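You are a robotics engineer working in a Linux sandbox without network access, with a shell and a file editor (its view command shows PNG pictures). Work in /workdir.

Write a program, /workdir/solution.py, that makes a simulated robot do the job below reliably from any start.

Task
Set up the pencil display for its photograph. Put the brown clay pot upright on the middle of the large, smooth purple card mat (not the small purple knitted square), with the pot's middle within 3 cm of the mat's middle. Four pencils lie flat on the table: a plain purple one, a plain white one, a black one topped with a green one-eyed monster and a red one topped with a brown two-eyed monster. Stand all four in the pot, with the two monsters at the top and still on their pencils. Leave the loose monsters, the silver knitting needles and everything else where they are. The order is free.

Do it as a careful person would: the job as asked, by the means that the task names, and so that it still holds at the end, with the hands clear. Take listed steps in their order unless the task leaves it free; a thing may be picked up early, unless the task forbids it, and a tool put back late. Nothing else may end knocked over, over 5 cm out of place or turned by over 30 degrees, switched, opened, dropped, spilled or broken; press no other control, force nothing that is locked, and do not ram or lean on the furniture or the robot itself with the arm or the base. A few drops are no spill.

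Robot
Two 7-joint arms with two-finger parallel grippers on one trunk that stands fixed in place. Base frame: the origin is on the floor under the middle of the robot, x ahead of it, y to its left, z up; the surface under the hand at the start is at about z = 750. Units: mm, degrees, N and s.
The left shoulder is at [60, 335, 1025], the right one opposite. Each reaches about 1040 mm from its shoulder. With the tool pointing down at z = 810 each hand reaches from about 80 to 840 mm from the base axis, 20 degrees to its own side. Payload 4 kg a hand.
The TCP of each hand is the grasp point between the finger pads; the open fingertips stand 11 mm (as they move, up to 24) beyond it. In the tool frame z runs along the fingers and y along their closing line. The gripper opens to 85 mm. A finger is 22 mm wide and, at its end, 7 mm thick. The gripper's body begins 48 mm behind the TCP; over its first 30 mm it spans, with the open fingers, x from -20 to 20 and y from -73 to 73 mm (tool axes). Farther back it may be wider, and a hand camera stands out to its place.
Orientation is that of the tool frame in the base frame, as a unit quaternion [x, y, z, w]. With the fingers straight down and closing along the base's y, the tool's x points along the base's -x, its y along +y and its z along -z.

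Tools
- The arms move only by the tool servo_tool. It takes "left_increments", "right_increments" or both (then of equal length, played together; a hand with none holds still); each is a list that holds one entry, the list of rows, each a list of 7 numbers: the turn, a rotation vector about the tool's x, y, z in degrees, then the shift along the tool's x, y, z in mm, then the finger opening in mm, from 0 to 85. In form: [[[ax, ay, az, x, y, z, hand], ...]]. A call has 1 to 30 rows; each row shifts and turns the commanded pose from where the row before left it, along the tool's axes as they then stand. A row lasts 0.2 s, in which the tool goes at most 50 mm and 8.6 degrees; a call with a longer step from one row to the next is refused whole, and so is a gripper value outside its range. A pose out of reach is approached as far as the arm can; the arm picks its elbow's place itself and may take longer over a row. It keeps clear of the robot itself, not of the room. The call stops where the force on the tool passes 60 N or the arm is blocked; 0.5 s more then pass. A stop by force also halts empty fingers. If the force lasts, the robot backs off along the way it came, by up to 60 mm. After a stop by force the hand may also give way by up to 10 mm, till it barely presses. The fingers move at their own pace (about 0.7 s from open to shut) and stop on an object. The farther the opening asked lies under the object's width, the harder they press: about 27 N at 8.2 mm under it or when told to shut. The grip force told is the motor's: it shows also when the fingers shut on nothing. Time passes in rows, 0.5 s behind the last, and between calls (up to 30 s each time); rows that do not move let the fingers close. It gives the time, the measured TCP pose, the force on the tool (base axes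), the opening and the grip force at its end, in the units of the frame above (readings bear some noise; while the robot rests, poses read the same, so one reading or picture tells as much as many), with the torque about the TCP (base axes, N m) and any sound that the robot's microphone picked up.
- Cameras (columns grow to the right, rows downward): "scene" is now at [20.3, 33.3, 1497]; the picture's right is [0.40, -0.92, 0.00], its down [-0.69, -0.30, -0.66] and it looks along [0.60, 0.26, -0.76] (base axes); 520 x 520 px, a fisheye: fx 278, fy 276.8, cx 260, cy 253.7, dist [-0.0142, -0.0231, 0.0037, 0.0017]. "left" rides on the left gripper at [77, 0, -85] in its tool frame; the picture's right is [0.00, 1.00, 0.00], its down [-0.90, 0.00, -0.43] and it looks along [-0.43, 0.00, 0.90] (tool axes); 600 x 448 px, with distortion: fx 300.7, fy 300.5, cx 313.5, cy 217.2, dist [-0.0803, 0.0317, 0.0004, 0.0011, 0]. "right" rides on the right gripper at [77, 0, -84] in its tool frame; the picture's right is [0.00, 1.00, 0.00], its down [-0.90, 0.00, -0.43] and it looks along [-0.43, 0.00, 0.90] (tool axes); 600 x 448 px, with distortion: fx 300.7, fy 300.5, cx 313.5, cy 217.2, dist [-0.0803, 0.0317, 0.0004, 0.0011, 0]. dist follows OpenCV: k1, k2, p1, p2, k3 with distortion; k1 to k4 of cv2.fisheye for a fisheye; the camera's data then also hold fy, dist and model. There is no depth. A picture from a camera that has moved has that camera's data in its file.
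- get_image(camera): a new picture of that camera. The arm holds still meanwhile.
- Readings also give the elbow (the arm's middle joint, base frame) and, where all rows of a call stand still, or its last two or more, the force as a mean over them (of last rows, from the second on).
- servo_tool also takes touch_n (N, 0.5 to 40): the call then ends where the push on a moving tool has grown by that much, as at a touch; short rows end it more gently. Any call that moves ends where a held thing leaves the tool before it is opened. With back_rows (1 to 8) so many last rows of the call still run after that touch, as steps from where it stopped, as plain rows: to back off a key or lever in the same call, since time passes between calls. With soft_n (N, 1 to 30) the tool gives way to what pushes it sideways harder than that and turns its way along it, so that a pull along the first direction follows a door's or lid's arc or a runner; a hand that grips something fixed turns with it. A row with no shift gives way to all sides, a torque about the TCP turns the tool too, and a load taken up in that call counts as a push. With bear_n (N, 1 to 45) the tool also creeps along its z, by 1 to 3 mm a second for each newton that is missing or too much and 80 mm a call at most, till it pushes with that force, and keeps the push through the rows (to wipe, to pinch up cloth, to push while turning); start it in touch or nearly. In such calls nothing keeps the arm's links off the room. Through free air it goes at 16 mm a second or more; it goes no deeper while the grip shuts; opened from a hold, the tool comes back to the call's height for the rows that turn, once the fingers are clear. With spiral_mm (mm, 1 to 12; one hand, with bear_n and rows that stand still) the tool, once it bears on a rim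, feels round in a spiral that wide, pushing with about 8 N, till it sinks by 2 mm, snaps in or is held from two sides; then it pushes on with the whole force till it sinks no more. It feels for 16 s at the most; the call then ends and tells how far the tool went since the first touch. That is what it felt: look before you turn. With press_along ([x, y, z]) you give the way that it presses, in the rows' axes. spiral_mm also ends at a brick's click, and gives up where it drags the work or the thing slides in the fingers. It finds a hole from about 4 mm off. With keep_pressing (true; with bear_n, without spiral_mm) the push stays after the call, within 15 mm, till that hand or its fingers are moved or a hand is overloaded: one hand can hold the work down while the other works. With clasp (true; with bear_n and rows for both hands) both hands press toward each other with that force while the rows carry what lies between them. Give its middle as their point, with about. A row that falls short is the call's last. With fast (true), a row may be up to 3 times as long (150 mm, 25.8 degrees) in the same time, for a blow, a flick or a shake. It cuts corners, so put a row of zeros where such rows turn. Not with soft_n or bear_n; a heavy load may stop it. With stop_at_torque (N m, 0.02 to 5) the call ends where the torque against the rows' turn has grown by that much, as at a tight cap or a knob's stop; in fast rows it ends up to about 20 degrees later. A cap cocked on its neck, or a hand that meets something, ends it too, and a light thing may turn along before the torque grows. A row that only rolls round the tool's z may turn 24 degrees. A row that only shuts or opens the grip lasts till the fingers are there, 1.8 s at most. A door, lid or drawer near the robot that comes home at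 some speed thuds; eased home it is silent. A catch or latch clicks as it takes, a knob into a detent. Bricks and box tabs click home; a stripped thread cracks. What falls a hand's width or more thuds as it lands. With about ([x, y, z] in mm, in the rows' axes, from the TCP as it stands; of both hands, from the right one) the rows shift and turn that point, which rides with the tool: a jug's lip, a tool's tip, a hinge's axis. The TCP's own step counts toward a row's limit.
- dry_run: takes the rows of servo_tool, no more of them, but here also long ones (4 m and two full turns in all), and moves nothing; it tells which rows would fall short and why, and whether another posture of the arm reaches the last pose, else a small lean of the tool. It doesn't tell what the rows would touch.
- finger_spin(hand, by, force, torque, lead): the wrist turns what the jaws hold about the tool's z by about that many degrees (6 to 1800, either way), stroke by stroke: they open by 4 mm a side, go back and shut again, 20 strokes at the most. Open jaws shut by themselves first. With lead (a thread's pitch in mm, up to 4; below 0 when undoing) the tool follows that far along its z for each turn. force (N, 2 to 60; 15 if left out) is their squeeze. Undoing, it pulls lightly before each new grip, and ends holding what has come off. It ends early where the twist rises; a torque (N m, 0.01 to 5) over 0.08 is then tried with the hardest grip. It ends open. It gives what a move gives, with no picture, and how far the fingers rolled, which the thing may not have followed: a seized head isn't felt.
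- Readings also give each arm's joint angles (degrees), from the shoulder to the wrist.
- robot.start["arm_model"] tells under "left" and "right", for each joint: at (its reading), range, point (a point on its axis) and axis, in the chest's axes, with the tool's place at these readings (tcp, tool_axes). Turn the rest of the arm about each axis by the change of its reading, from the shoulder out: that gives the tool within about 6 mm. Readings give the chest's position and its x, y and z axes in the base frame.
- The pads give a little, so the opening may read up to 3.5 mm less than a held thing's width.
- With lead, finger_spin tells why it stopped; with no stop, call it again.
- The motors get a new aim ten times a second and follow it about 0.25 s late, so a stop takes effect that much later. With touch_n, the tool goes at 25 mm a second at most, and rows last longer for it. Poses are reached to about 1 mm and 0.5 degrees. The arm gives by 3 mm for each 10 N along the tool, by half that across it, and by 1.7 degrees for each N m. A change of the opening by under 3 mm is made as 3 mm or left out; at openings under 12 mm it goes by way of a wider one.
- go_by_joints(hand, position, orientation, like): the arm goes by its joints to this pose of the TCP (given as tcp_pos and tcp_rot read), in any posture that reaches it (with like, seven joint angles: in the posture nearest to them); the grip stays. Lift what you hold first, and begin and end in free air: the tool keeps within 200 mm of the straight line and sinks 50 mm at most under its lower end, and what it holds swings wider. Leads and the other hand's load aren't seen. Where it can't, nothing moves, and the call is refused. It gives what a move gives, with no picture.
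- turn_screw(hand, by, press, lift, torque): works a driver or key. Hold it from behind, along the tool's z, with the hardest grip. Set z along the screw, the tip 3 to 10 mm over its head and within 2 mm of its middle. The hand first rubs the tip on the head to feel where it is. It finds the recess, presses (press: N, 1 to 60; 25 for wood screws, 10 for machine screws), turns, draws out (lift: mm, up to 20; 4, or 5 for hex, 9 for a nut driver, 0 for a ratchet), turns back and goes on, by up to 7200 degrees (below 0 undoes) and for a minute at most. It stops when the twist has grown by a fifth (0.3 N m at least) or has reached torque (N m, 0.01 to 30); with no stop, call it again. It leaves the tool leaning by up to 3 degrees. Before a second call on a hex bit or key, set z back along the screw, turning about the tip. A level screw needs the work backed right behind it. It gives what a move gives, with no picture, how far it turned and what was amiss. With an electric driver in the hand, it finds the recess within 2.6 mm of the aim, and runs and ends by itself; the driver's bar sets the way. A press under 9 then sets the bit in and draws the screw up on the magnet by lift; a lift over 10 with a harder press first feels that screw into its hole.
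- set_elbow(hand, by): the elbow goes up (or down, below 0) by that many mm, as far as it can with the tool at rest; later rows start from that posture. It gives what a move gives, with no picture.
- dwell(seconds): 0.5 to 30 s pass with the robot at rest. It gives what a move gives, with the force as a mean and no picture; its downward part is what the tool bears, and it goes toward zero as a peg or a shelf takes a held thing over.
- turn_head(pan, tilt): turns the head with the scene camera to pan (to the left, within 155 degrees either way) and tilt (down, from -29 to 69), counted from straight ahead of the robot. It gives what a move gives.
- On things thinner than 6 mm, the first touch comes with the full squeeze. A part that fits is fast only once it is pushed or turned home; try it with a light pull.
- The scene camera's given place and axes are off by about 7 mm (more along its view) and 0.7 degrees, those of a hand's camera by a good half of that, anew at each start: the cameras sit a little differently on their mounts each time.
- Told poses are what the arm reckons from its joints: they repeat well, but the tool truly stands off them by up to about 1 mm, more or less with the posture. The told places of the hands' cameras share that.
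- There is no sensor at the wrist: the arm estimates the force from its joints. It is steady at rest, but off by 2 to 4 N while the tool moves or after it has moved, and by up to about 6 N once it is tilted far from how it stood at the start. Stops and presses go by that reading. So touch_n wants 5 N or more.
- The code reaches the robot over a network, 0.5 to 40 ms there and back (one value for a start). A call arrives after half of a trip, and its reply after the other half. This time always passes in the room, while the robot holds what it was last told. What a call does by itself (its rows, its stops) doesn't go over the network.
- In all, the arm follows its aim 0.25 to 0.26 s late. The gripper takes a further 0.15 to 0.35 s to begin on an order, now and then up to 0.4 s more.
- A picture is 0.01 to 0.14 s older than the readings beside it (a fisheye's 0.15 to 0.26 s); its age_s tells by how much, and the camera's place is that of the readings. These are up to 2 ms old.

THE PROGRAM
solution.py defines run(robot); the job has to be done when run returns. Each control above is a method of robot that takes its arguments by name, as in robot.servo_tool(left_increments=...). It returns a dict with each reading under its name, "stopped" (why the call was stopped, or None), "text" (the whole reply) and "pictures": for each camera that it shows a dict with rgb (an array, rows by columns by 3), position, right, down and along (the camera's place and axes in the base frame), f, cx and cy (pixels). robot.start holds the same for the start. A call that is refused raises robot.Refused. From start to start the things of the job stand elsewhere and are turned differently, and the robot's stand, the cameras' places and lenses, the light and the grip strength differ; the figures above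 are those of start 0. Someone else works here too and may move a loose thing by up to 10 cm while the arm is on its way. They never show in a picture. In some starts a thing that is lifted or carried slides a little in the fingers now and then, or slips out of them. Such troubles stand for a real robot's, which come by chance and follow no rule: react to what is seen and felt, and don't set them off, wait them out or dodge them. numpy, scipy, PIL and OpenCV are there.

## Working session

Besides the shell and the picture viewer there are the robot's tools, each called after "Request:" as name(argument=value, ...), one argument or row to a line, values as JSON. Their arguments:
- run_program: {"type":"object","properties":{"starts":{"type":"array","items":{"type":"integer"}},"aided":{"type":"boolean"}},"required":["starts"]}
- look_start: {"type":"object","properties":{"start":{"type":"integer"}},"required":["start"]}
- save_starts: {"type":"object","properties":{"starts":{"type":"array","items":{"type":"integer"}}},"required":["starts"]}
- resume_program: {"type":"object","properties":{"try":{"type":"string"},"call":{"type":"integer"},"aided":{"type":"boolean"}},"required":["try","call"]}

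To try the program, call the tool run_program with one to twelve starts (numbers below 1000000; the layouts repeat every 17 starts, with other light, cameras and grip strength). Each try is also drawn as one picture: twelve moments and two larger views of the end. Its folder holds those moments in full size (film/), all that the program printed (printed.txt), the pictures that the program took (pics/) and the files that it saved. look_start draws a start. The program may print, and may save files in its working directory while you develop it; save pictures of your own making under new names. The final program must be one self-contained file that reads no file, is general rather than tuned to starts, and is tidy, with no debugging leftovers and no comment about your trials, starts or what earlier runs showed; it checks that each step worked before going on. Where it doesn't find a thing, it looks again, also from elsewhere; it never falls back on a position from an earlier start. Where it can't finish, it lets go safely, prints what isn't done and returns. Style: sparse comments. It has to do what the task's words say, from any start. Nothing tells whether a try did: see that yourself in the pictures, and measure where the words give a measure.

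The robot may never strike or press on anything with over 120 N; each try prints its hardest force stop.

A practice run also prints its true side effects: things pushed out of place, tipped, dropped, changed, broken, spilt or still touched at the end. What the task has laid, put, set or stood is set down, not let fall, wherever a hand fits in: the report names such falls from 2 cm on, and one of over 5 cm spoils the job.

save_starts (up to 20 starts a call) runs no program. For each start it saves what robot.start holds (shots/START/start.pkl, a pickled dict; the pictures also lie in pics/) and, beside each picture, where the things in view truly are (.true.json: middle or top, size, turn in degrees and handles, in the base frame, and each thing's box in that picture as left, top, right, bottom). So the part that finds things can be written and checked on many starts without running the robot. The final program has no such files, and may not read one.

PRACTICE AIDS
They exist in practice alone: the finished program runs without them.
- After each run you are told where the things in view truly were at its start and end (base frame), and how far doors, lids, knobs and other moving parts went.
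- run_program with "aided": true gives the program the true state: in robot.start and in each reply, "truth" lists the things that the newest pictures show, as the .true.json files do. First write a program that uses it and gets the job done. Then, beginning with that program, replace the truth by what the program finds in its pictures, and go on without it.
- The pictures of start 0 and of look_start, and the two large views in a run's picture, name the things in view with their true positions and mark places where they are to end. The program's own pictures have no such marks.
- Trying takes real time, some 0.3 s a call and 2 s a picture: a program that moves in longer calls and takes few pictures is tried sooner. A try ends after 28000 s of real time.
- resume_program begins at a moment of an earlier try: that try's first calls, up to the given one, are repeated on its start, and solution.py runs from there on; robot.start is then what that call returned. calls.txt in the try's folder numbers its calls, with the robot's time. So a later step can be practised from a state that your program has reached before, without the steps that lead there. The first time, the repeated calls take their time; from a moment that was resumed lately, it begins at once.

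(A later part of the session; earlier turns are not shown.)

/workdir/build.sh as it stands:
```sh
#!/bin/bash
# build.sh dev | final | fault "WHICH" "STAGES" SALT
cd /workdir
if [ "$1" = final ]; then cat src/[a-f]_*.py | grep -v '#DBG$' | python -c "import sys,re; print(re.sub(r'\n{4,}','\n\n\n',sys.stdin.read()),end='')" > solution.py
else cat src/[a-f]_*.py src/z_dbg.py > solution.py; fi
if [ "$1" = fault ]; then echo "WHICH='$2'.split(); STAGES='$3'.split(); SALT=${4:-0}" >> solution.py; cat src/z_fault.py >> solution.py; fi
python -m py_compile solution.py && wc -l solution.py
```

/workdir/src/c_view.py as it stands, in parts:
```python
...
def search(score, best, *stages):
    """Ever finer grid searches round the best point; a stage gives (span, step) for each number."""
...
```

Request:
run_program(
  starts=[2011,2012,2013,2014,2015,2016,2017,2018,2019,2020],
  aided=true,
)

```text
start 2011: the program ran to its end; ended at 361 s after 211 calls; force stops 0; side effects: none; picture: runs/023_start2011/film.png
truly, at the start (base frame, mm): clay pot middle [547.0, -150.0, 783.0], turned -78.0 degrees; display mat middle [836.0, -50.0, 751.0], turned -90.0 degrees; blunt pencil middle [520.0, 65.0, 754.0], turned -90.0 degrees; clay pot top [547.0, -150.0, 755.0], turned -78.0 degrees; blunt pencil middle [440.0, -190.0, 754.0], turned -90.0 degrees; pencil middle [413.0, -14.0, 761.0], turned -14.0 degrees; pencil middle [309.0, -75.0, 759.0], turned -92.0 degrees; eyeless monster topper middle [535.0, -359.0, 766.0], turned -98.0 degrees; three-eyed monster topper middle [538.0, -261.0, 771.0], turned -76.0 degrees; row counter button middle [560.0, 185.0, 774.0], slid to -0.0 (shut 0.0, open 4.0); eyeless monster topper middle [629.0,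 -356.0, 766.0], turned -80.0 degrees; shaggy monster topper middle [638.0, -285.0, 773.0], turned -110.0 degrees; row counter middle [570.0, 185.0, 761.0], turned -90.0 degrees; yarn strand middle [634.0, 95.0, 751.0]; knitted square middle [526.0, -484.0, 753.0], its own corners [[487.0, -431.0, 754.0], [494.0, -532.0, 753.0], [563.0, -537.0, 753.0], [556.0, -437.0, 753.0]], 100% lying open; yarn oddment middle [520.0, 250.0, 766.0], turned -90.0 degrees
truly, at the end (base frame, mm): clay pot middle [841.0, -49.0, 784.0], turned -78.0 degrees; display mat middle [836.0, -50.0, 751.0], turned -90.0 degrees; blunt pencil middle [851.0, -27.0, 823.0], turned 166.0 degrees; clay pot top [841.0, -49.0, 756.0], turned -78.0 degrees; blunt pencil middle [859.0, -31.0, 822.0], turned -133.0 degrees; pencil middle [856.0, -63.0, 815.0], turned -15.0 degrees; pencil middle [837.0, -24.0, 823.0], turned 131.0 degrees; knitting mill crank middle [590.0, 381.0, 918.0], turned to 0.0 degrees (shut 0.0, open 360.0); needle ring middle [590.0, 495.0, 901.0], turned to 0.0 degrees (shut 0.0, open 360.0); eyeless monster topper middle [535.0, -359.0, 766.0], turned -98.0 degrees; yarn oddment middle [520.0, 250.0, 766.0], turned -90.0 degrees; three-eyed monster topper middle [538.0, -261.0, 771.0], turned -76.0 degrees; yarn oddment middle [580.0, 262.0, 766.0], turned -40.0 degrees; knitted square middle [526.0, -484.0, 753.0], its own corners [[487.0, -431.0, 754.0], [494.0, -532.0, 753.0], [563.0, -537.0, 753.0], [556.0, -437.0, 753.0]], 100% lying open; eyeless monster topper middle [629.0, -356.0, 766.0], turned -80.0 degrees; shaggy monster topper middle [638.0, -285.0, 773.0], turned -110.0 degrees
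truly, parts that move: row counter button slides from 0 (shut) to 4 (open) mm: -0 at the start, -0 to -0 on the way, -0 at the end; knitting mill crank turns from 0 (shut) to 360 (open) degrees: 0 at the start, 0 to 0 on the way, 0 at the end; needle ring turns from 0 (shut) to 360 (open) degrees: 0 at the start, 0 to 0 on the way, 0 at the end
Looking again: the black pencil sits badly in the fingers
The display is set up.

start 2012: the program ran to its end; ended at 310 s after 181 calls; force stops 0; side effects: none; picture: runs/023_start2012/film.png
truly, at the start (base frame, mm): clay pot middle [562.0, -28.0, 783.0], turned -128.0 degrees; display mat middle [836.0, 0.0, 751.0], turned -90.0 degrees; blunt pencil middle [520.0, 115.0, 754.0], turned -90.0 degrees; clay pot top [562.0, -28.0, 755.0], turned -128.0 degrees; blunt pencil middle [440.0, -140.0, 754.0], turned -90.0 degrees; pencil middle [413.0, 36.0, 761.0], turned -14.0 degrees; pencil middle [309.0, -25.0, 759.0], turned -92.0 degrees; three-eyed monster topper middle [538.0, -211.0, 771.0], turned -76.0 degrees; eyeless monster topper middle [535.0, -309.0, 766.0], turned -98.0 degrees; shaggy monster topper middle [638.0, -235.0, 773.0], turned -110.0 degrees; row counter button middle [560.0, 235.0, 774.0], slid to -0.0 (shut 0.0, open 4.0); eyeless monster topper middle [629.0, -306.0, 766.0], turned -80.0 degrees; row counter middle [570.0, 235.0, 761.0], turned -90.0 degrees; knitting mill crank middle [590.0, 431.0, 918.0], turned to 0.0 degrees (shut 0.0, open 360.0); yarn oddment middle [520.0, 300.0, 766.0], turned -90.0 degrees; one-eyed monster topper middle [403.0, -26.0, 765.0], turned -14.0 degrees
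truly, at the end (base frame, mm): clay pot middle [840.0, 3.0, 784.0], turned -128.0 degrees; display mat middle [836.0, 0.0, 751.0], turned -90.0 degrees; blunt pencil middle [856.0, 20.0, 823.0], turned -143.0 degrees; clay pot top [840.0, 3.0, 756.0], turned -128.0 degrees; blunt pencil middle [862.0, 14.0, 823.0], turned -134.0 degrees; pencil middle [854.0, -9.0, 813.0], turned 9.0 degrees; pencil middle [836.0, 28.0, 822.0], turned 132.0 degrees; knitting mill crank middle [590.0, 431.0, 918.0], turned to 0.0 degrees (shut 0.0, open 360.0); needle ring middle [590.0, 545.0, 901.0], turned to 0.0 degrees (shut 0.0, open 360.0); yarn oddment middle [520.0, 300.0, 766.0], turned -90.0 degrees; eyeless monster topper middle [535.0, -309.0, 766.0], turned -98.0 degrees; yarn oddment middle [580.0, 312.0, 766.0], turned -40.0 degrees; knitted square middle [526.0, -434.0, 753.0], its own corners [[487.0, -381.0, 754.0], [494.0, -482.0, 753.0], [563.0, -487.0, 753.0], [556.0, -387.0, 753.0]], 100% lying open; three-eyed monster topper middle [538.0, -211.0, 771.0], turned -76.0 degrees; row counter middle [570.0, 235.0, 761.0], turned -90.0 degrees; eyeless monster topper middle [629.0, -306.0, 766.0], turned -80.0 degrees
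truly, parts that move: row counter button slides from 0 (shut) to 4 (open) mm: -0 at the start, -0 to -0 on the way, -0 at the end; knitting mill crank turns from 0 (shut) to 360 (open) degrees: 0 at the start, 0 to 0 on the way, 0 at the end; needle ring turns from 0 (shut) to 360 (open) degrees: 0 at the start, 0 to 0 on the way, 0 at the end; counter reset button slides from 0 (shut) to 4 (open) mm: -0 at the start, -0 to -0 on the way, -0 at the end
The display is set up.

start 2013: the program ran to its end; ended at 316 s after 181 calls; force stops 0; side effects: none; picture: runs/023_start2013/film.png
truly, at the start (base frame, mm): clay pot middle [587.0, -112.0, 783.0], turned -22.0 degrees; display mat middle [836.0, 0.0, 751.0], turned -90.0 degrees; blunt pencil middle [520.0, 115.0, 754.0], turned -90.0 degrees; clay pot top [587.0, -112.0, 755.0], turned -22.0 degrees; blunt pencil middle [440.0, -140.0, 754.0], turned -90.0 degrees; pencil middle [413.0, 36.0, 761.0], turned -14.0 degrees; pencil middle [309.0, -25.0, 759.0], turned -92.0 degrees; eyeless monster topper middle [535.0, -309.0, 766.0], turned -98.0 degrees; eyeless monster topper middle [629.0, -306.0, 766.0], turned -80.0 degrees; three-eyed monster topper middle [538.0, -211.0, 771.0], turned -76.0 degrees; row counter button middle [560.0, 235.0, 774.0], slid to -0.0 (shut 0.0, open 4.0); shaggy monster topper middle [638.0, -235.0, 773.0], turned -110.0 degrees; knitted square middle [526.0, -434.0, 753.0], its own corners [[487.0, -381.0, 754.0], [494.0, -482.0, 753.0], [563.0, -487.0, 753.0], [556.0, -387.0, 753.0]], 100% lying open; row counter middle [570.0, 235.0, 761.0], turned -90.0 degrees; knitting mill crank middle [590.0, 431.0, 918.0], turned to 0.0 degrees (shut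 0.0, open 360.0); knitted square middle [620.0, -440.0, 753.0], its own corners [[590.0, -381.0, 753.0], [580.0, -481.0, 753.0], [647.0, -499.0, 755.0], [658.0, -399.0, 753.0]], 100% lying open
truly, at the end (base frame, mm): clay pot middle [830.0, 4.0, 784.0], turned -22.0 degrees; display mat middle [836.0, 0.0, 751.0], turned -90.0 degrees; blunt pencil middle [840.0, 25.0, 820.0], turned 179.0 degrees; clay pot top [830.0, 4.0, 756.0], turned -22.0 degrees; pencil middle [842.0, -11.0, 813.0], turned -17.0 degrees; pencil middle [827.0, 31.0, 826.0], turned 140.0 degrees; knitting mill crank middle [590.0, 431.0, 918.0], turned to 0.0 degrees (shut 0.0, open 360.0); needle ring middle [590.0, 545.0, 901.0], turned to 0.0 degrees (shut 0.0, open 360.0); yarn oddment middle [520.0, 300.0, 766.0], turned -90.0 degrees; eyeless monster topper middle [535.0, -309.0, 766.0], turned -98.0 degrees; yarn oddment middle [580.0, 312.0, 766.0], turned -40.0 degrees; knitted square middle [526.0, -434.0, 753.0], its own corners [[487.0, -381.0, 754.0], [494.0, -482.0, 753.0], [563.0, -487.0, 753.0], [556.0, -387.0, 753.0]], 100% lying open; three-eyed monster topper middle [538.0, -211.0, 771.0], turned -76.0 degrees; row counter middle [570.0, 235.0, 761.0], turned -90.0 degrees; eyeless monster topper middle [629.0, -306.0, 766.0], turned -80.0 degrees; yarn oddment middle [640.0, 300.0, 766.0], turned 10.0 degrees
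truly, parts that move: row counter button slides from 0 (shut) to 4 (open) mm: -0 at the start, -0 to -0 on the way, -0 at the end; knitting mill crank turns from 0 (shut) to 360 (open) degrees: 0 at the start, 0 to 0 on the way, 0 at the end; needle ring turns from 0 (shut) to 360 (open) degrees: 0 at the start, 0 to 0 on the way, 0 at the end
The display is set up.

start 2014: the program ran to its end; ended at 313 s after 183 calls; force stops 0; side effects: none; picture: runs/023_start2014/film.png
truly, at the start (base frame, mm): clay pot middle [559.0, -34.0, 783.0], turned -158.0 degrees; display mat middle [836.0, 0.0, 751.0], turned -90.0 degrees; blunt pencil middle [520.0, 115.0, 754.0], turned -90.0 degrees; clay pot top [559.0, -34.0, 755.0], turned -158.0 degrees; blunt pencil middle [440.0, -140.0, 754.0], turned -90.0 degrees; pencil middle [413.0, 36.0, 761.0], turned -14.0 degrees; pencil middle [309.0, -25.0, 759.0], turned -92.0 degrees; three-eyed monster topper middle [538.0, -211.0, 771.0], turned -76.0 degrees; eyeless monster topper middle [535.0, -309.0, 766.0], turned -98.0 degrees; shaggy monster topper middle [638.0, -235.0, 773.0], turned -110.0 degrees; eyeless monster topper middle [629.0, -306.0, 766.0], turned -80.0 degrees; row counter button middle [560.0, 235.0, 774.0], slid to -0.0 (shut 0.0, open 4.0); knitting mill crank middle [590.0, 431.0, 918.0], turned to 0.0 degrees (shut 0.0, open 360.0); one-eyed monster topper middle [403.0, -26.0, 765.0], turned -14.0 degrees; yarn oddment middle [520.0, 300.0, 766.0], turned -90.0 degrees; knitted square middle [526.0, -434.0, 753.0], its own corners [[487.0, -381.0, 754.0], [494.0, -482.0, 753.0], [563.0, -487.0, 753.0], [556.0, -387.0, 753.0]], 100% lying open
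truly, at the end (base frame, mm): clay pot middle [837.0, 3.0, 784.0], turned -162.0 degrees; display mat middle [836.0, 0.0, 751.0], turned -90.0 degrees; blunt pencil middle [854.0, 20.0, 822.0], turned 174.0 degrees; clay pot top [837.0, 3.0, 756.0], turned -162.0 degrees; blunt pencil middle [853.0, 14.0, 826.0], turned -122.0 degrees; pencil middle [849.0, -12.0, 814.0], turned -20.0 degrees; pencil middle [843.0, 27.0, 822.0], turned 105.0 degrees; knitting mill crank middle [590.0, 431.0, 918.0], turned to 0.0 degrees (shut 0.0, open 360.0); needle ring middle [590.0, 545.0, 901.0], turned to 0.0 degrees (shut 0.0, open 360.0); yarn oddment middle [520.0, 300.0, 766.0], turned -90.0 degrees; eyeless monster topper middle [535.0, -309.0, 766.0], turned -98.0 degrees; yarn oddment middle [580.0, 312.0, 766.0], turned -40.0 degrees; knitted square middle [526.0, -434.0, 753.0], its own corners [[487.0, -381.0, 754.0], [494.0, -482.0, 753.0], [563.0, -487.0, 753.0], [556.0, -387.0, 753.0]], 100% lying open; three-eyed monster topper middle [538.0, -211.0, 771.0], turned -76.0 degrees; row counter middle [570.0, 235.0, 761.0], turned -90.0 degrees; eyeless monster topper middle [629.0, -306.0, 766.0], turned -80.0 degrees
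truly, parts that move: row counter button slides from 0 (shut) to 4 (open) mm: -0 at the start, -0 to -0 on the way, -0 at the end; knitting mill crank turns from 0 (shut) to 360 (open) degrees: 0 at the start, 0 to 0 on the way, 0 at the end; needle ring turns from 0 (shut) to 360 (open) degrees: 0 at the start, 0 to 0 on the way, 0 at the end
The display is set up.

start 2015: the program ran to its end; ended at 323 s after 194 calls; force stops 0; side effects: none; picture: runs/023_start2015/film.png
truly, at the start (base frame, mm): clay pot middle [546.0, -133.0, 783.0], turned 163.0 degrees; display mat middle [836.0, -50.0, 751.0], turned -90.0 degrees; blunt pencil middle [520.0, 65.0, 754.0], turned -90.0 degrees; clay pot top [546.0, -133.0, 755.0], turned 163.0 degrees; blunt pencil middle [440.0, -190.0, 754.0], turned -90.0 degrees; pencil middle [413.0, -14.0, 761.0], turned -14.0 degrees; pencil middle [309.0, -75.0, 759.0], turned -92.0 degrees; three-eyed monster topper middle [538.0, -261.0, 771.0], turned -76.0 degrees; row counter button middle [560.0, 185.0, 774.0], slid to -0.0 (shut 0.0, open 4.0); one-eyed monster topper middle [403.0, -76.0, 765.0], turned -14.0 degrees; eyeless monster topper middle [535.0, -359.0, 766.0], turned -98.0 degrees; row counter middle [570.0, 185.0, 761.0], turned -90.0 degrees; yarn oddment middle [520.0, 250.0, 766.0], turned -90.0 degrees; shaggy monster topper middle [638.0, -285.0, 773.0], turned -110.0 degrees; yarn strand middle [634.0, 95.0, 751.0]; eyeless monster topper middle [629.0, -356.0, 766.0], turned -80.0 degrees
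truly, at the end (base frame, mm): clay pot middle [835.0, -51.0, 784.0], turned 163.0 degrees; display mat middle [836.0, -50.0, 751.0], turned -90.0 degrees; blunt pencil middle [851.0, -33.0, 821.0], turned 164.0 degrees; clay pot top [835.0, -51.0, 756.0], turned 163.0 degrees; blunt pencil middle [860.0, -48.0, 827.0], turned 163.0 degrees; pencil middle [839.0, -68.0, 812.0], turned -9.0 degrees; pencil middle [831.0, -27.0, 821.0], turned 127.0 degrees; knitting mill crank middle [590.0, 381.0, 918.0], turned to 0.0 degrees (shut 0.0, open 360.0); needle ring middle [590.0, 495.0, 901.0], turned to 0.0 degrees (shut 0.0, open 360.0); eyeless monster topper middle [535.0, -359.0, 766.0], turned -98.0 degrees; yarn oddment middle [520.0, 250.0, 766.0], turned -90.0 degrees; three-eyed monster topper middle [538.0, -261.0, 771.0], turned -76.0 degrees; yarn oddment middle [580.0, 262.0, 766.0], turned -40.0 degrees; knitted square middle [526.0, -484.0, 753.0], its own corners [[487.0, -431.0, 754.0], [494.0, -532.0, 753.0], [563.0, -537.0, 753.0], [556.0, -437.0, 753.0]], 100% lying open; eyeless monster topper middle [629.0, -356.0, 766.0], turned -80.0 degrees; shaggy monster topper middle [638.0, -285.0, 773.0], turned -110.0 degrees
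truly, parts that move: row counter button slides from 0 (shut) to 4 (open) mm: -0 at the start, -0 to -0 on the way, -0 at the end; knitting mill crank turns from 0 (shut) to 360 (open) degrees: 0 at the start, 0 to 0 on the way, 0 at the end; needle ring turns from 0 (shut) to 360 (open) degrees: 0 at the start, 0 to 0 on the way, 0 at the end
The display is set up.

start 2016: the program ran to its end; ended at 350 s after 207 calls; force stops 0; side effects: none; picture: runs/023_start2016/film.png
truly, at the start (base frame, mm): clay pot middle [625.0, -92.0, 783.0], turned 49.0 degrees; display mat middle [836.0, 0.0, 751.0], turned -90.0 degrees; blunt pencil middle [520.0, 115.0, 754.0], turned -90.0 degrees; clay pot top [625.0, -92.0, 755.0], turned 49.0 degrees; blunt pencil middle [440.0, -140.0, 754.0], turned -90.0 degrees; pencil middle [413.0, 36.0, 761.0], turned -14.0 degrees; pencil middle [309.0, -25.0, 759.0], turned -92.0 degrees; three-eyed monster topper middle [538.0, -211.0, 771.0], turned -76.0 degrees; eyeless monster topper middle [535.0, -309.0, 766.0], turned -98.0 degrees; shaggy monster topper middle [638.0, -235.0, 773.0], turned -110.0 degrees; row counter button middle [560.0, 235.0, 774.0], slid to -0.0 (shut 0.0, open 4.0); eyeless monster topper middle [629.0, -306.0, 766.0], turned -80.0 degrees; row counter middle [570.0, 235.0, 761.0], turned -90.0 degrees; yarn strand middle [634.0, 145.0, 751.0]; yarn oddment middle [520.0, 300.0, 766.0], turned -90.0 degrees; knitting mill crank middle [590.0, 431.0, 918.0], turned to 0.0 degrees (shut 0.0, open 360.0)
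truly, at the end (base frame, mm): clay pot middle [835.0, 2.0, 784.0], turned 49.0 degrees; display mat middle [836.0, 0.0, 751.0], turned -90.0 degrees; blunt pencil middle [846.0, 23.0, 824.0], turned 60.0 degrees; clay pot top [835.0, 2.0, 756.0], turned 49.0 degrees; blunt pencil middle [854.0, 19.0, 824.0], turned -126.0 degrees; pencil middle [846.0, -13.0, 812.0], turned 8.0 degrees; pencil middle [833.0, 24.0, 824.0], turned 82.0 degrees; knitting mill crank middle [590.0, 431.0, 918.0], turned to 0.0 degrees (shut 0.0, open 360.0); needle ring middle [590.0, 545.0, 901.0], turned to 0.0 degrees (shut 0.0, open 360.0); yarn oddment middle [520.0, 300.0, 766.0], turned -90.0 degrees; eyeless monster topper middle [535.0, -309.0, 766.0], turned -98.0 degrees; yarn oddment middle [580.0, 312.0, 766.0], turned -40.0 degrees; knitted square middle [526.0, -434.0, 753.0], its own corners [[487.0, -381.0, 754.0], [494.0, -482.0, 753.0], [563.0, -487.0, 753.0], [556.0, -387.0, 753.0]], 100% lying open; three-eyed monster topper middle [538.0, -211.0, 771.0], turned -76.0 degrees; row counter middle [570.0, 235.0, 761.0], turned -90.0 degrees; eyeless monster topper middle [629.0, -306.0, 766.0], turned -80.0 degrees
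truly, parts that move: row counter button slides from 0 (shut) to 4 (open) mm: -0 at the start, -0 to -0 on the way, -0 at the end; knitting mill crank turns from 0 (shut) to 360 (open) degrees: 0 at the start, 0 to 0 on the way, 0 at the end; needle ring turns from 0 (shut) to 360 (open) degrees: 0 at the start, 0 to 0 on the way, 0 at the end
Looking again: the purple pencil is not in the fingers
The display is set up.

start 2017: the program ran to its end; ended at 329 s after 183 calls; force stops 0; side effects: none; picture: runs/023_start2017/film.png
truly, at the start (base frame, mm): clay pot middle [653.0, -11.0, 783.0], turned 73.0 degrees; display mat middle [836.0, 50.0, 751.0], turned -90.0 degrees; blunt pencil middle [520.0, 165.0, 754.0], turned -90.0 degrees; clay pot top [653.0, -11.0, 755.0], turned 73.0 degrees; blunt pencil middle [440.0, -90.0, 754.0], turned -90.0 degrees; pencil middle [413.0, 86.0, 761.0], turned -14.0 degrees; pencil middle [309.0, 25.0, 759.0], turned -92.0 degrees; row counter button middle [560.0, 285.0, 774.0], slid to -0.0 (shut 0.0, open 4.0); knitting mill crank middle [590.0, 481.0, 918.0], turned to 0.0 degrees (shut 0.0, open 360.0); yarn oddment middle [520.0, 350.0, 766.0], turned -90.0 degrees; row counter middle [570.0, 285.0, 761.0], turned -90.0 degrees; three-eyed monster topper middle [538.0, -161.0, 771.0], turned -76.0 degrees; yarn oddment middle [580.0, 362.0, 766.0], turned -40.0 degrees; one-eyed monster topper middle [403.0, 24.0, 765.0], turned -14.0 degrees; yarn oddment middle [640.0, 350.0, 766.0], turned 10.0 degrees; eyeless monster topper middle [535.0, -259.0, 766.0], turned -98.0 degrees
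truly, at the end (base frame, mm): clay pot middle [834.0, 50.0, 784.0], turned 73.0 degrees; display mat middle [836.0, 50.0, 751.0], turned -90.0 degrees; blunt pencil middle [845.0, 72.0, 823.0], turned -114.0 degrees; clay pot top [834.0, 50.0, 756.0], turned 73.0 degrees; blunt pencil middle [853.0, 68.0, 824.0], turned -128.0 degrees; pencil middle [844.0, 35.0, 813.0], turned -12.0 degrees; pencil middle [830.0, 75.0, 823.0], turned 146.0 degrees; knitting mill crank middle [590.0, 481.0, 918.0], turned to 0.0 degrees (shut 0.0, open 360.0); counter reset button middle [513.0, 574.0, 913.0], slid to -0.0 (shut 0.0, open 4.0); yarn oddment middle [520.0, 350.0, 766.0], turned -90.0 degrees; eyeless monster topper middle [535.0, -259.0, 766.0], turned -98.0 degrees; knitted square middle [526.0, -384.0, 753.0], its own corners [[487.0, -331.0, 754.0], [494.0, -432.0, 753.0], [563.0, -437.0, 753.0], [556.0, -337.0, 753.0]], 100% lying open; needle ring middle [590.0, 595.0, 901.0], turned to 0.0 degrees (shut 0.0, open 360.0); yarn oddment middle [580.0, 362.0, 766.0], turned -40.0 degrees; row counter middle [570.0, 285.0, 761.0], turned -90.0 degrees; knitted eye middle [510.0, -485.0, 764.0], turned -90.0 degrees
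truly, parts that move: row counter button slides from 0 (shut) to 4 (open) mm: -0 at the start, -0 to -0 on the way, -0 at the end; knitting mill crank turns from 0 (shut) to 360 (open) degrees: 0 at the start, 0 to 0 on the way, 0 at the end; counter reset button slides from 0 (shut) to 4 (open) mm: -0 at the start, -0 to -0 on the way, -0 at the end; needle ring turns from 0 (shut) to 360 (open) degrees: 0 at the start, 0 to 0 on the way, 0 at the end
The display is set up.

start 2018: the program ran to its end; ended at 323 s after 182 calls; force stops 0; side effects: none; picture: runs/023_start2018/film.png
truly, at the start (base frame, mm): clay pot middle [613.0, 7.0, 783.0], turned 139.0 degrees; display mat middle [836.0, 0.0, 751.0], turned -90.0 degrees; blunt pencil middle [520.0, 115.0, 754.0], turned -90.0 degrees; clay pot top [613.0, 7.0, 755.0], turned 139.0 degrees; blunt pencil middle [440.0, -140.0, 754.0], turned -90.0 degrees; pencil middle [413.0, 36.0, 761.0], turned -14.0 degrees; pencil middle [309.0, -25.0, 759.0], turned -92.0 degrees; three-eyed monster topper middle [538.0, -211.0, 771.0], turned -76.0 degrees; eyeless monster topper middle [535.0, -309.0, 766.0], turned -98.0 degrees; row counter button middle [560.0, 235.0, 774.0], slid to -0.0 (shut 0.0, open 4.0); row counter middle [570.0, 235.0, 761.0], turned -90.0 degrees; knitting mill crank middle [590.0, 431.0, 918.0], turned to 0.0 degrees (shut 0.0, open 360.0); yarn oddment middle [520.0, 300.0, 766.0], turned -90.0 degrees; shaggy monster topper middle [638.0, -235.0, 773.0], turned -110.0 degrees; eyeless monster topper middle [629.0, -306.0, 766.0], turned -80.0 degrees; yarn oddment middle [580.0, 312.0, 766.0], turned -40.0 degrees
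truly, at the end (base frame, mm): clay pot middle [841.0, -1.0, 784.0], turned 140.0 degrees; display mat middle [836.0, 0.0, 751.0], turned -90.0 degrees; blunt pencil middle [852.0, 20.0, 820.0], turned 178.0 degrees; clay pot top [841.0, -1.0, 756.0], turned 140.0 degrees; blunt pencil middle [866.0, 6.0, 825.0], turned -176.0 degrees; pencil middle [840.0, -18.0, 812.0], turned -77.0 degrees; pencil middle [831.0, 22.0, 823.0], turned 100.0 degrees; knitting mill crank middle [590.0, 431.0, 918.0], turned to 0.0 degrees (shut 0.0, open 360.0); needle ring middle [590.0, 545.0, 901.0], turned to 0.0 degrees (shut 0.0, open 360.0); yarn oddment middle [520.0, 300.0, 766.0], turned -90.0 degrees; eyeless monster topper middle [535.0, -309.0, 766.0], turned -98.0 degrees; yarn oddment middle [580.0, 312.0, 766.0], turned -40.0 degrees; knitted square middle [526.0, -434.0, 753.0], its own corners [[487.0, -381.0, 754.0], [494.0, -482.0, 753.0], [563.0, -487.0, 753.0], [556.0, -387.0, 753.0]], 100% lying open; three-eyed monster topper middle [538.0, -211.0, 771.0], turned -76.0 degrees; row counter middle [570.0, 235.0, 761.0], turned -90.0 degrees; eyeless monster topper middle [629.0, -306.0, 766.0], turned -80.0 degrees
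truly, parts that move: row counter button slides from 0 (shut) to 4 (open) mm: -0 at the start, -0 to -0 on the way, -0 at the end; knitting mill crank turns from 0 (shut) to 360 (open) degrees: 0 at the start, 0 to 0 on the way, 0 at the end; needle ring turns from 0 (shut) to 360 (open) degrees: 0 at the start, 0 to 0 on the way, 0 at the end
The display is set up.

start 2019: the program ran to its end; ended at 313 s after 182 calls; force stops 0; side effects: none; picture: runs/023_start2019/film.png
truly, at the start (base frame, mm): clay pot middle [542.0, -69.0, 783.0], turned 137.0 degrees; display mat middle [836.0, 0.0, 751.0], turned -90.0 degrees; blunt pencil middle [520.0, 115.0, 754.0], turned -90.0 degrees; clay pot top [542.0, -69.0, 755.0], turned 137.0 degrees; blunt pencil middle [440.0, -140.0, 754.0], turned -90.0 degrees; pencil middle [413.0, 36.0, 761.0], turned -14.0 degrees; pencil middle [309.0, -25.0, 759.0], turned -92.0 degrees; three-eyed monster topper middle [538.0, -211.0, 771.0], turned -76.0 degrees; eyeless monster topper middle [535.0, -309.0, 766.0], turned -98.0 degrees; knitting mill crank middle [590.0, 431.0, 918.0], turned to 0.0 degrees (shut 0.0, open 360.0); shaggy monster topper middle [638.0, -235.0, 773.0], turned -110.0 degrees; row counter button middle [560.0, 235.0, 774.0], slid to -0.0 (shut 0.0, open 4.0); eyeless monster topper middle [629.0, -306.0, 766.0], turned -80.0 degrees; yarn oddment middle [520.0, 300.0, 766.0], turned -90.0 degrees; row counter middle [570.0, 235.0, 761.0], turned -90.0 degrees; one-eyed monster topper middle [403.0, -26.0, 765.0], turned -14.0 degrees
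truly, at the end (base frame, mm): clay pot middle [840.0, 1.0, 784.0], turned 137.0 degrees; display mat middle [836.0, 0.0, 751.0], turned -90.0 degrees; blunt pencil middle [861.0, -10.0, 824.0], turned 139.0 degrees; clay pot top [840.0, 1.0, 756.0], turned 137.0 degrees; blunt pencil middle [860.0, 17.0, 825.0], turned -131.0 degrees; pencil middle [840.0, -17.0, 812.0], turned 15.0 degrees; pencil middle [836.0, 26.0, 823.0], turned 70.0 degrees; knitting mill crank middle [590.0, 431.0, 918.0], turned to 0.0 degrees (shut 0.0, open 360.0); needle ring middle [590.0, 545.0, 901.0], turned to 0.0 degrees (shut 0.0, open 360.0); yarn oddment middle [520.0, 300.0, 766.0], turned -90.0 degrees; eyeless monster topper middle [535.0, -309.0, 766.0], turned -98.0 degrees; yarn oddment middle [580.0, 312.0, 766.0], turned -40.0 degrees; knitted square middle [526.0, -434.0, 753.0], its own corners [[487.0, -381.0, 754.0], [494.0, -482.0, 753.0], [563.0, -487.0, 753.0], [556.0, -387.0, 753.0]], 100% lying open; three-eyed monster topper middle [538.0, -211.0, 771.0], turned -76.0 degrees; row counter middle [570.0, 235.0, 761.0], turned -90.0 degrees; eyeless monster topper middle [629.0, -306.0, 766.0], turned -80.0 degrees
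truly, parts that move: knitting mill crank turns from 0 (shut) to 360 (open) degrees: 0 at the start, 0 to 0 on the way, 0 at the end; row counter button slides from 0 (shut) to 4 (open) mm: -0 at the start, -0 to -0 on the way, -0 at the end; needle ring turns from 0 (shut) to 360 (open) degrees: 0 at the start, 0 to 0 on the way, 0 at the end
The display is set up.

start 2020: the program ran to its end; ended at 304 s after 176 calls; force stops 0; side effects: none; picture: runs/023_start2020/film.png
truly, at the start (base frame, mm): clay pot middle [650.0, -24.0, 783.0], turned -73.0 degrees; display mat middle [836.0, 0.0, 751.0], turned -90.0 degrees; blunt pencil middle [520.0, 115.0, 754.0], turned -90.0 degrees; clay pot top [650.0, -24.0, 755.0], turned -73.0 degrees; blunt pencil middle [440.0, -140.0, 754.0], turned -90.0 degrees; pencil middle [413.0, 36.0, 761.0], turned -14.0 degrees; pencil middle [309.0, -25.0, 759.0], turned -92.0 degrees; knitting mill crank middle [590.0, 431.0, 918.0], turned to 0.0 degrees (shut 0.0, open 360.0); three-eyed monster topper middle [538.0, -211.0, 771.0], turned -76.0 degrees; row counter button middle [560.0, 235.0, 774.0], slid to -0.0 (shut 0.0, open 4.0); eyeless monster topper middle [535.0, -309.0, 766.0], turned -98.0 degrees; yarn oddment middle [520.0, 300.0, 766.0], turned -90.0 degrees; shaggy monster topper middle [638.0, -235.0, 773.0], turned -110.0 degrees; row counter middle [570.0, 235.0, 761.0], turned -90.0 degrees; yarn oddment middle [580.0, 312.0, 766.0], turned -40.0 degrees; eyeless monster topper middle [629.0, -306.0, 766.0], turned -80.0 degrees
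truly, at the end (base frame, mm): clay pot middle [835.0, 6.0, 784.0], turned -78.0 degrees; display mat middle [836.0, 0.0, 751.0], turned -90.0 degrees; blunt pencil middle [840.0, 27.0, 818.0], turned 176.0 degrees; clay pot top [835.0, 6.0, 756.0], turned -78.0 degrees; pencil middle [852.0, -7.0, 817.0], turned -8.0 degrees; pencil middle [827.0, 29.0, 823.0], turned 116.0 degrees; knitting mill crank middle [590.0, 431.0, 918.0], turned to 0.0 degrees (shut 0.0, open 360.0); needle ring middle [590.0, 545.0, 901.0], turned to 0.0 degrees (shut 0.0, open 360.0); yarn oddment middle [520.0, 300.0, 766.0], turned -90.0 degrees; eyeless monster topper middle [535.0, -309.0, 766.0], turned -98.0 degrees; yarn oddment middle [580.0, 312.0, 766.0], turned -40.0 degrees; knitted square middle [526.0, -434.0, 753.0], its own corners [[487.0, -381.0, 754.0], [494.0, -482.0, 753.0], [563.0, -487.0, 753.0], [556.0, -387.0, 753.0]], 100% lying open; three-eyed monster topper middle [538.0, -211.0, 771.0], turned -76.0 degrees; row counter middle [570.0, 235.0, 761.0], turned -90.0 degrees; eyeless monster topper middle [629.0, -306.0, 766.0], turned -80.0 degrees; knitted eye middle [510.0, -535.0, 764.0], turned -90.0 degrees
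truly, parts that move: knitting mill crank turns from 0 (shut) to 360 (open) degrees: 0 at the start, 0 to 0 on the way, 0 at the end; row counter button slides from 0 (shut) to 4 (open) mm: -0 at the start, -0 to -0 on the way, -0 at the end; needle ring turns from 0 (shut) to 360 (open) degrees: 0 at the start, 0 to 0 on the way, 0 at the end
The display is set up.
```

```bash
cd /workdir && python sm.py 023; cat src/z_fault.py; grep -n "standing?" runs/023*/log.txt | python -c "
import sys,re,collections,numpy as np
D=collections.defaultdict(list)
for l in sys.stdin:
    m=re.search(r'standing\? (\w+) \(array\(\[(.*?)\]\), (\S+), array\(\[(.*?)\].*?\), array\(\[(.*?)\]',l)
    c,b,q,cl,sh=m.groups(); D[c].append((float(q),max(map(float,cl.split(','))),max(map(float,sh.split(',')))))
for c,v in D.items(): print(c,len(v),np.percentile(v,[0,10,50],axis=0).round(2).tolist())
"
```

```text
023_start2011    t360  we:45/35/z822 pe:66/28/z823 bk:-43/30/z815 rd:99/34/z823 | 139:slip black [-63.5   0.  -49.5] [0.7 0.  0.7] True | 140:lay | 144:black pencil sits badly in the fingers
023_start2012    t310  we:27/34/z823 pe:47/28/z823 bk:-41/33/z813 rd:99/33/z822 | 
023_start2013    t316  we:43/35/z823 pe:65/32/z820 bk:-51/33/z813 rd:96/37/z826 | 
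023_start2014    t313  we:35/30/z826 pe:45/30/z822 bk:-51/31/z814 rd:76/34/z822 | 177:slip red [-101.3    0.   -11.4] [1.  0.  0.3] True
023_start2015    t323  we:7/28/z827 pe:48/31/z821 bk:-77/35/z812 rd:99/35/z821 | 86:MOVE purple [520  65 754]>[463  -3 754]
023_start2016    t350  we:42/33/z824 pe:62/27/z824 bk:-54/34/z812 rd:95/33/z824 | 14:MOVE pot [625 -92 783]>[ 538 -110  783] | 98:stopped in row 10 (left hand): the held thing left the tool; the com | 99:purple pencil is not in the fingers | 202:slip red [-103.8    0.     2.1] [1.  0.  0.1] True
023_start2017    t329  we:43/33/z824 pe:63/28/z823 bk:-56/34/z813 rd:99/36/z823 | 
023_start2018    t323  we:16/31/z825 pe:62/33/z820 bk:-93/35/z812 rd:113/33/z823 | 
023_start2019    t313  we:39/31/z825 pe:-28/27/z824 bk:-90/35/z812 rd:99/32/z823 | 
023_start2020    t304  we:59/33/z824 pe:77/35/z818 bk:-37/25/z817 rd:109/33/z823 | 

# practice only: drops each pencil once, at a chosen stage
_F={}; _stand=Job.stand; _see2=Job.see_held; _follow=Rig.follow
def _drop(rig,hand,why):
    log('   INJECT',why,rig.pose(hand)[0])
    rig.rows(hand,[[0,0,0,0,0,0,24]]*3); rig.rows(hand,[[0,0,0,0,0,0,0]]*3); _F['now']=None
def stand(self,hand,pencil):
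    rng=_F.setdefault('rng',np.random.default_rng(int(abs(self.rig.robot.start['right_tcp_pos'][1])*10)+SALT))
    _F['now']=None
    if pencil not in _F and pencil.colour in WHICH:
        _F[pencil]=1; _F['now']=rng.choice(STAGES); _F['n']=0; _F['hand']=hand
    return _stand(self,hand,pencil)
def see_held2(self,hand,pencil):
    _F['n']=_F.get('n',0)+1
    if _F.get('now')==['','before','over','in'][min(_F['n'],3)]: _drop(self.rig,hand,pencil.colour+' '+_F['now'])
    return _see2(self,hand,pencil)
def follow(self,hand,route,pose):
    if _F.get('now') in('lift','mid') and hand==_F['hand']:
        if _F['now']=='mid' and len(route)>1:
            q=route[(len(route)-1)//2]; _follow(self,hand,route[:(len(route)+1)//2],[v[0] for v in self.arms[hand].forward(q)[:2]])
        _drop(self,hand,_F['now']); raise Trouble('injected drop')
    return _follow(self,hand,route,pose)
Job.stand=stand; Job.see_held=see_held2; Rig.follow=follow
white 40 [[0.03, 54.0, 0.0], [0.19, 76.7, 0.0], [0.4, 100.0, 0.0]]
purple 30 [[0.07, 53.0, 0.0], [0.38, 92.7, 0.0], [0.7, 98.0, 0.0]]
black 20 [[0.6, 82.0, 95.0], [0.72, 91.1, 95.9], [0.95, 98.5, 100.0]]
red 10 [[0.94, 93.0, 100.0], [0.94, 94.8, 100.0], [0.98, 98.0, 100.0]]
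```

```bash
cd /workdir && grep -l INJECT runs/*/log.txt | tr '\n' ' '; ./build.sh fault "black red" "lift mid before over" 5
```

```text
runs/015_start0/log.txt runs/015_start1/log.txt runs/015_start3/log.txt runs/016_start0/log.txt runs/016_start1/log.txt runs/016_start3/log.txt runs/016_start5/log.txt runs/017_start0/log.txt runs/017_start1/log.txt runs/017_start2/log.txt runs/017_start4/log.txt 1380 solution.py
```

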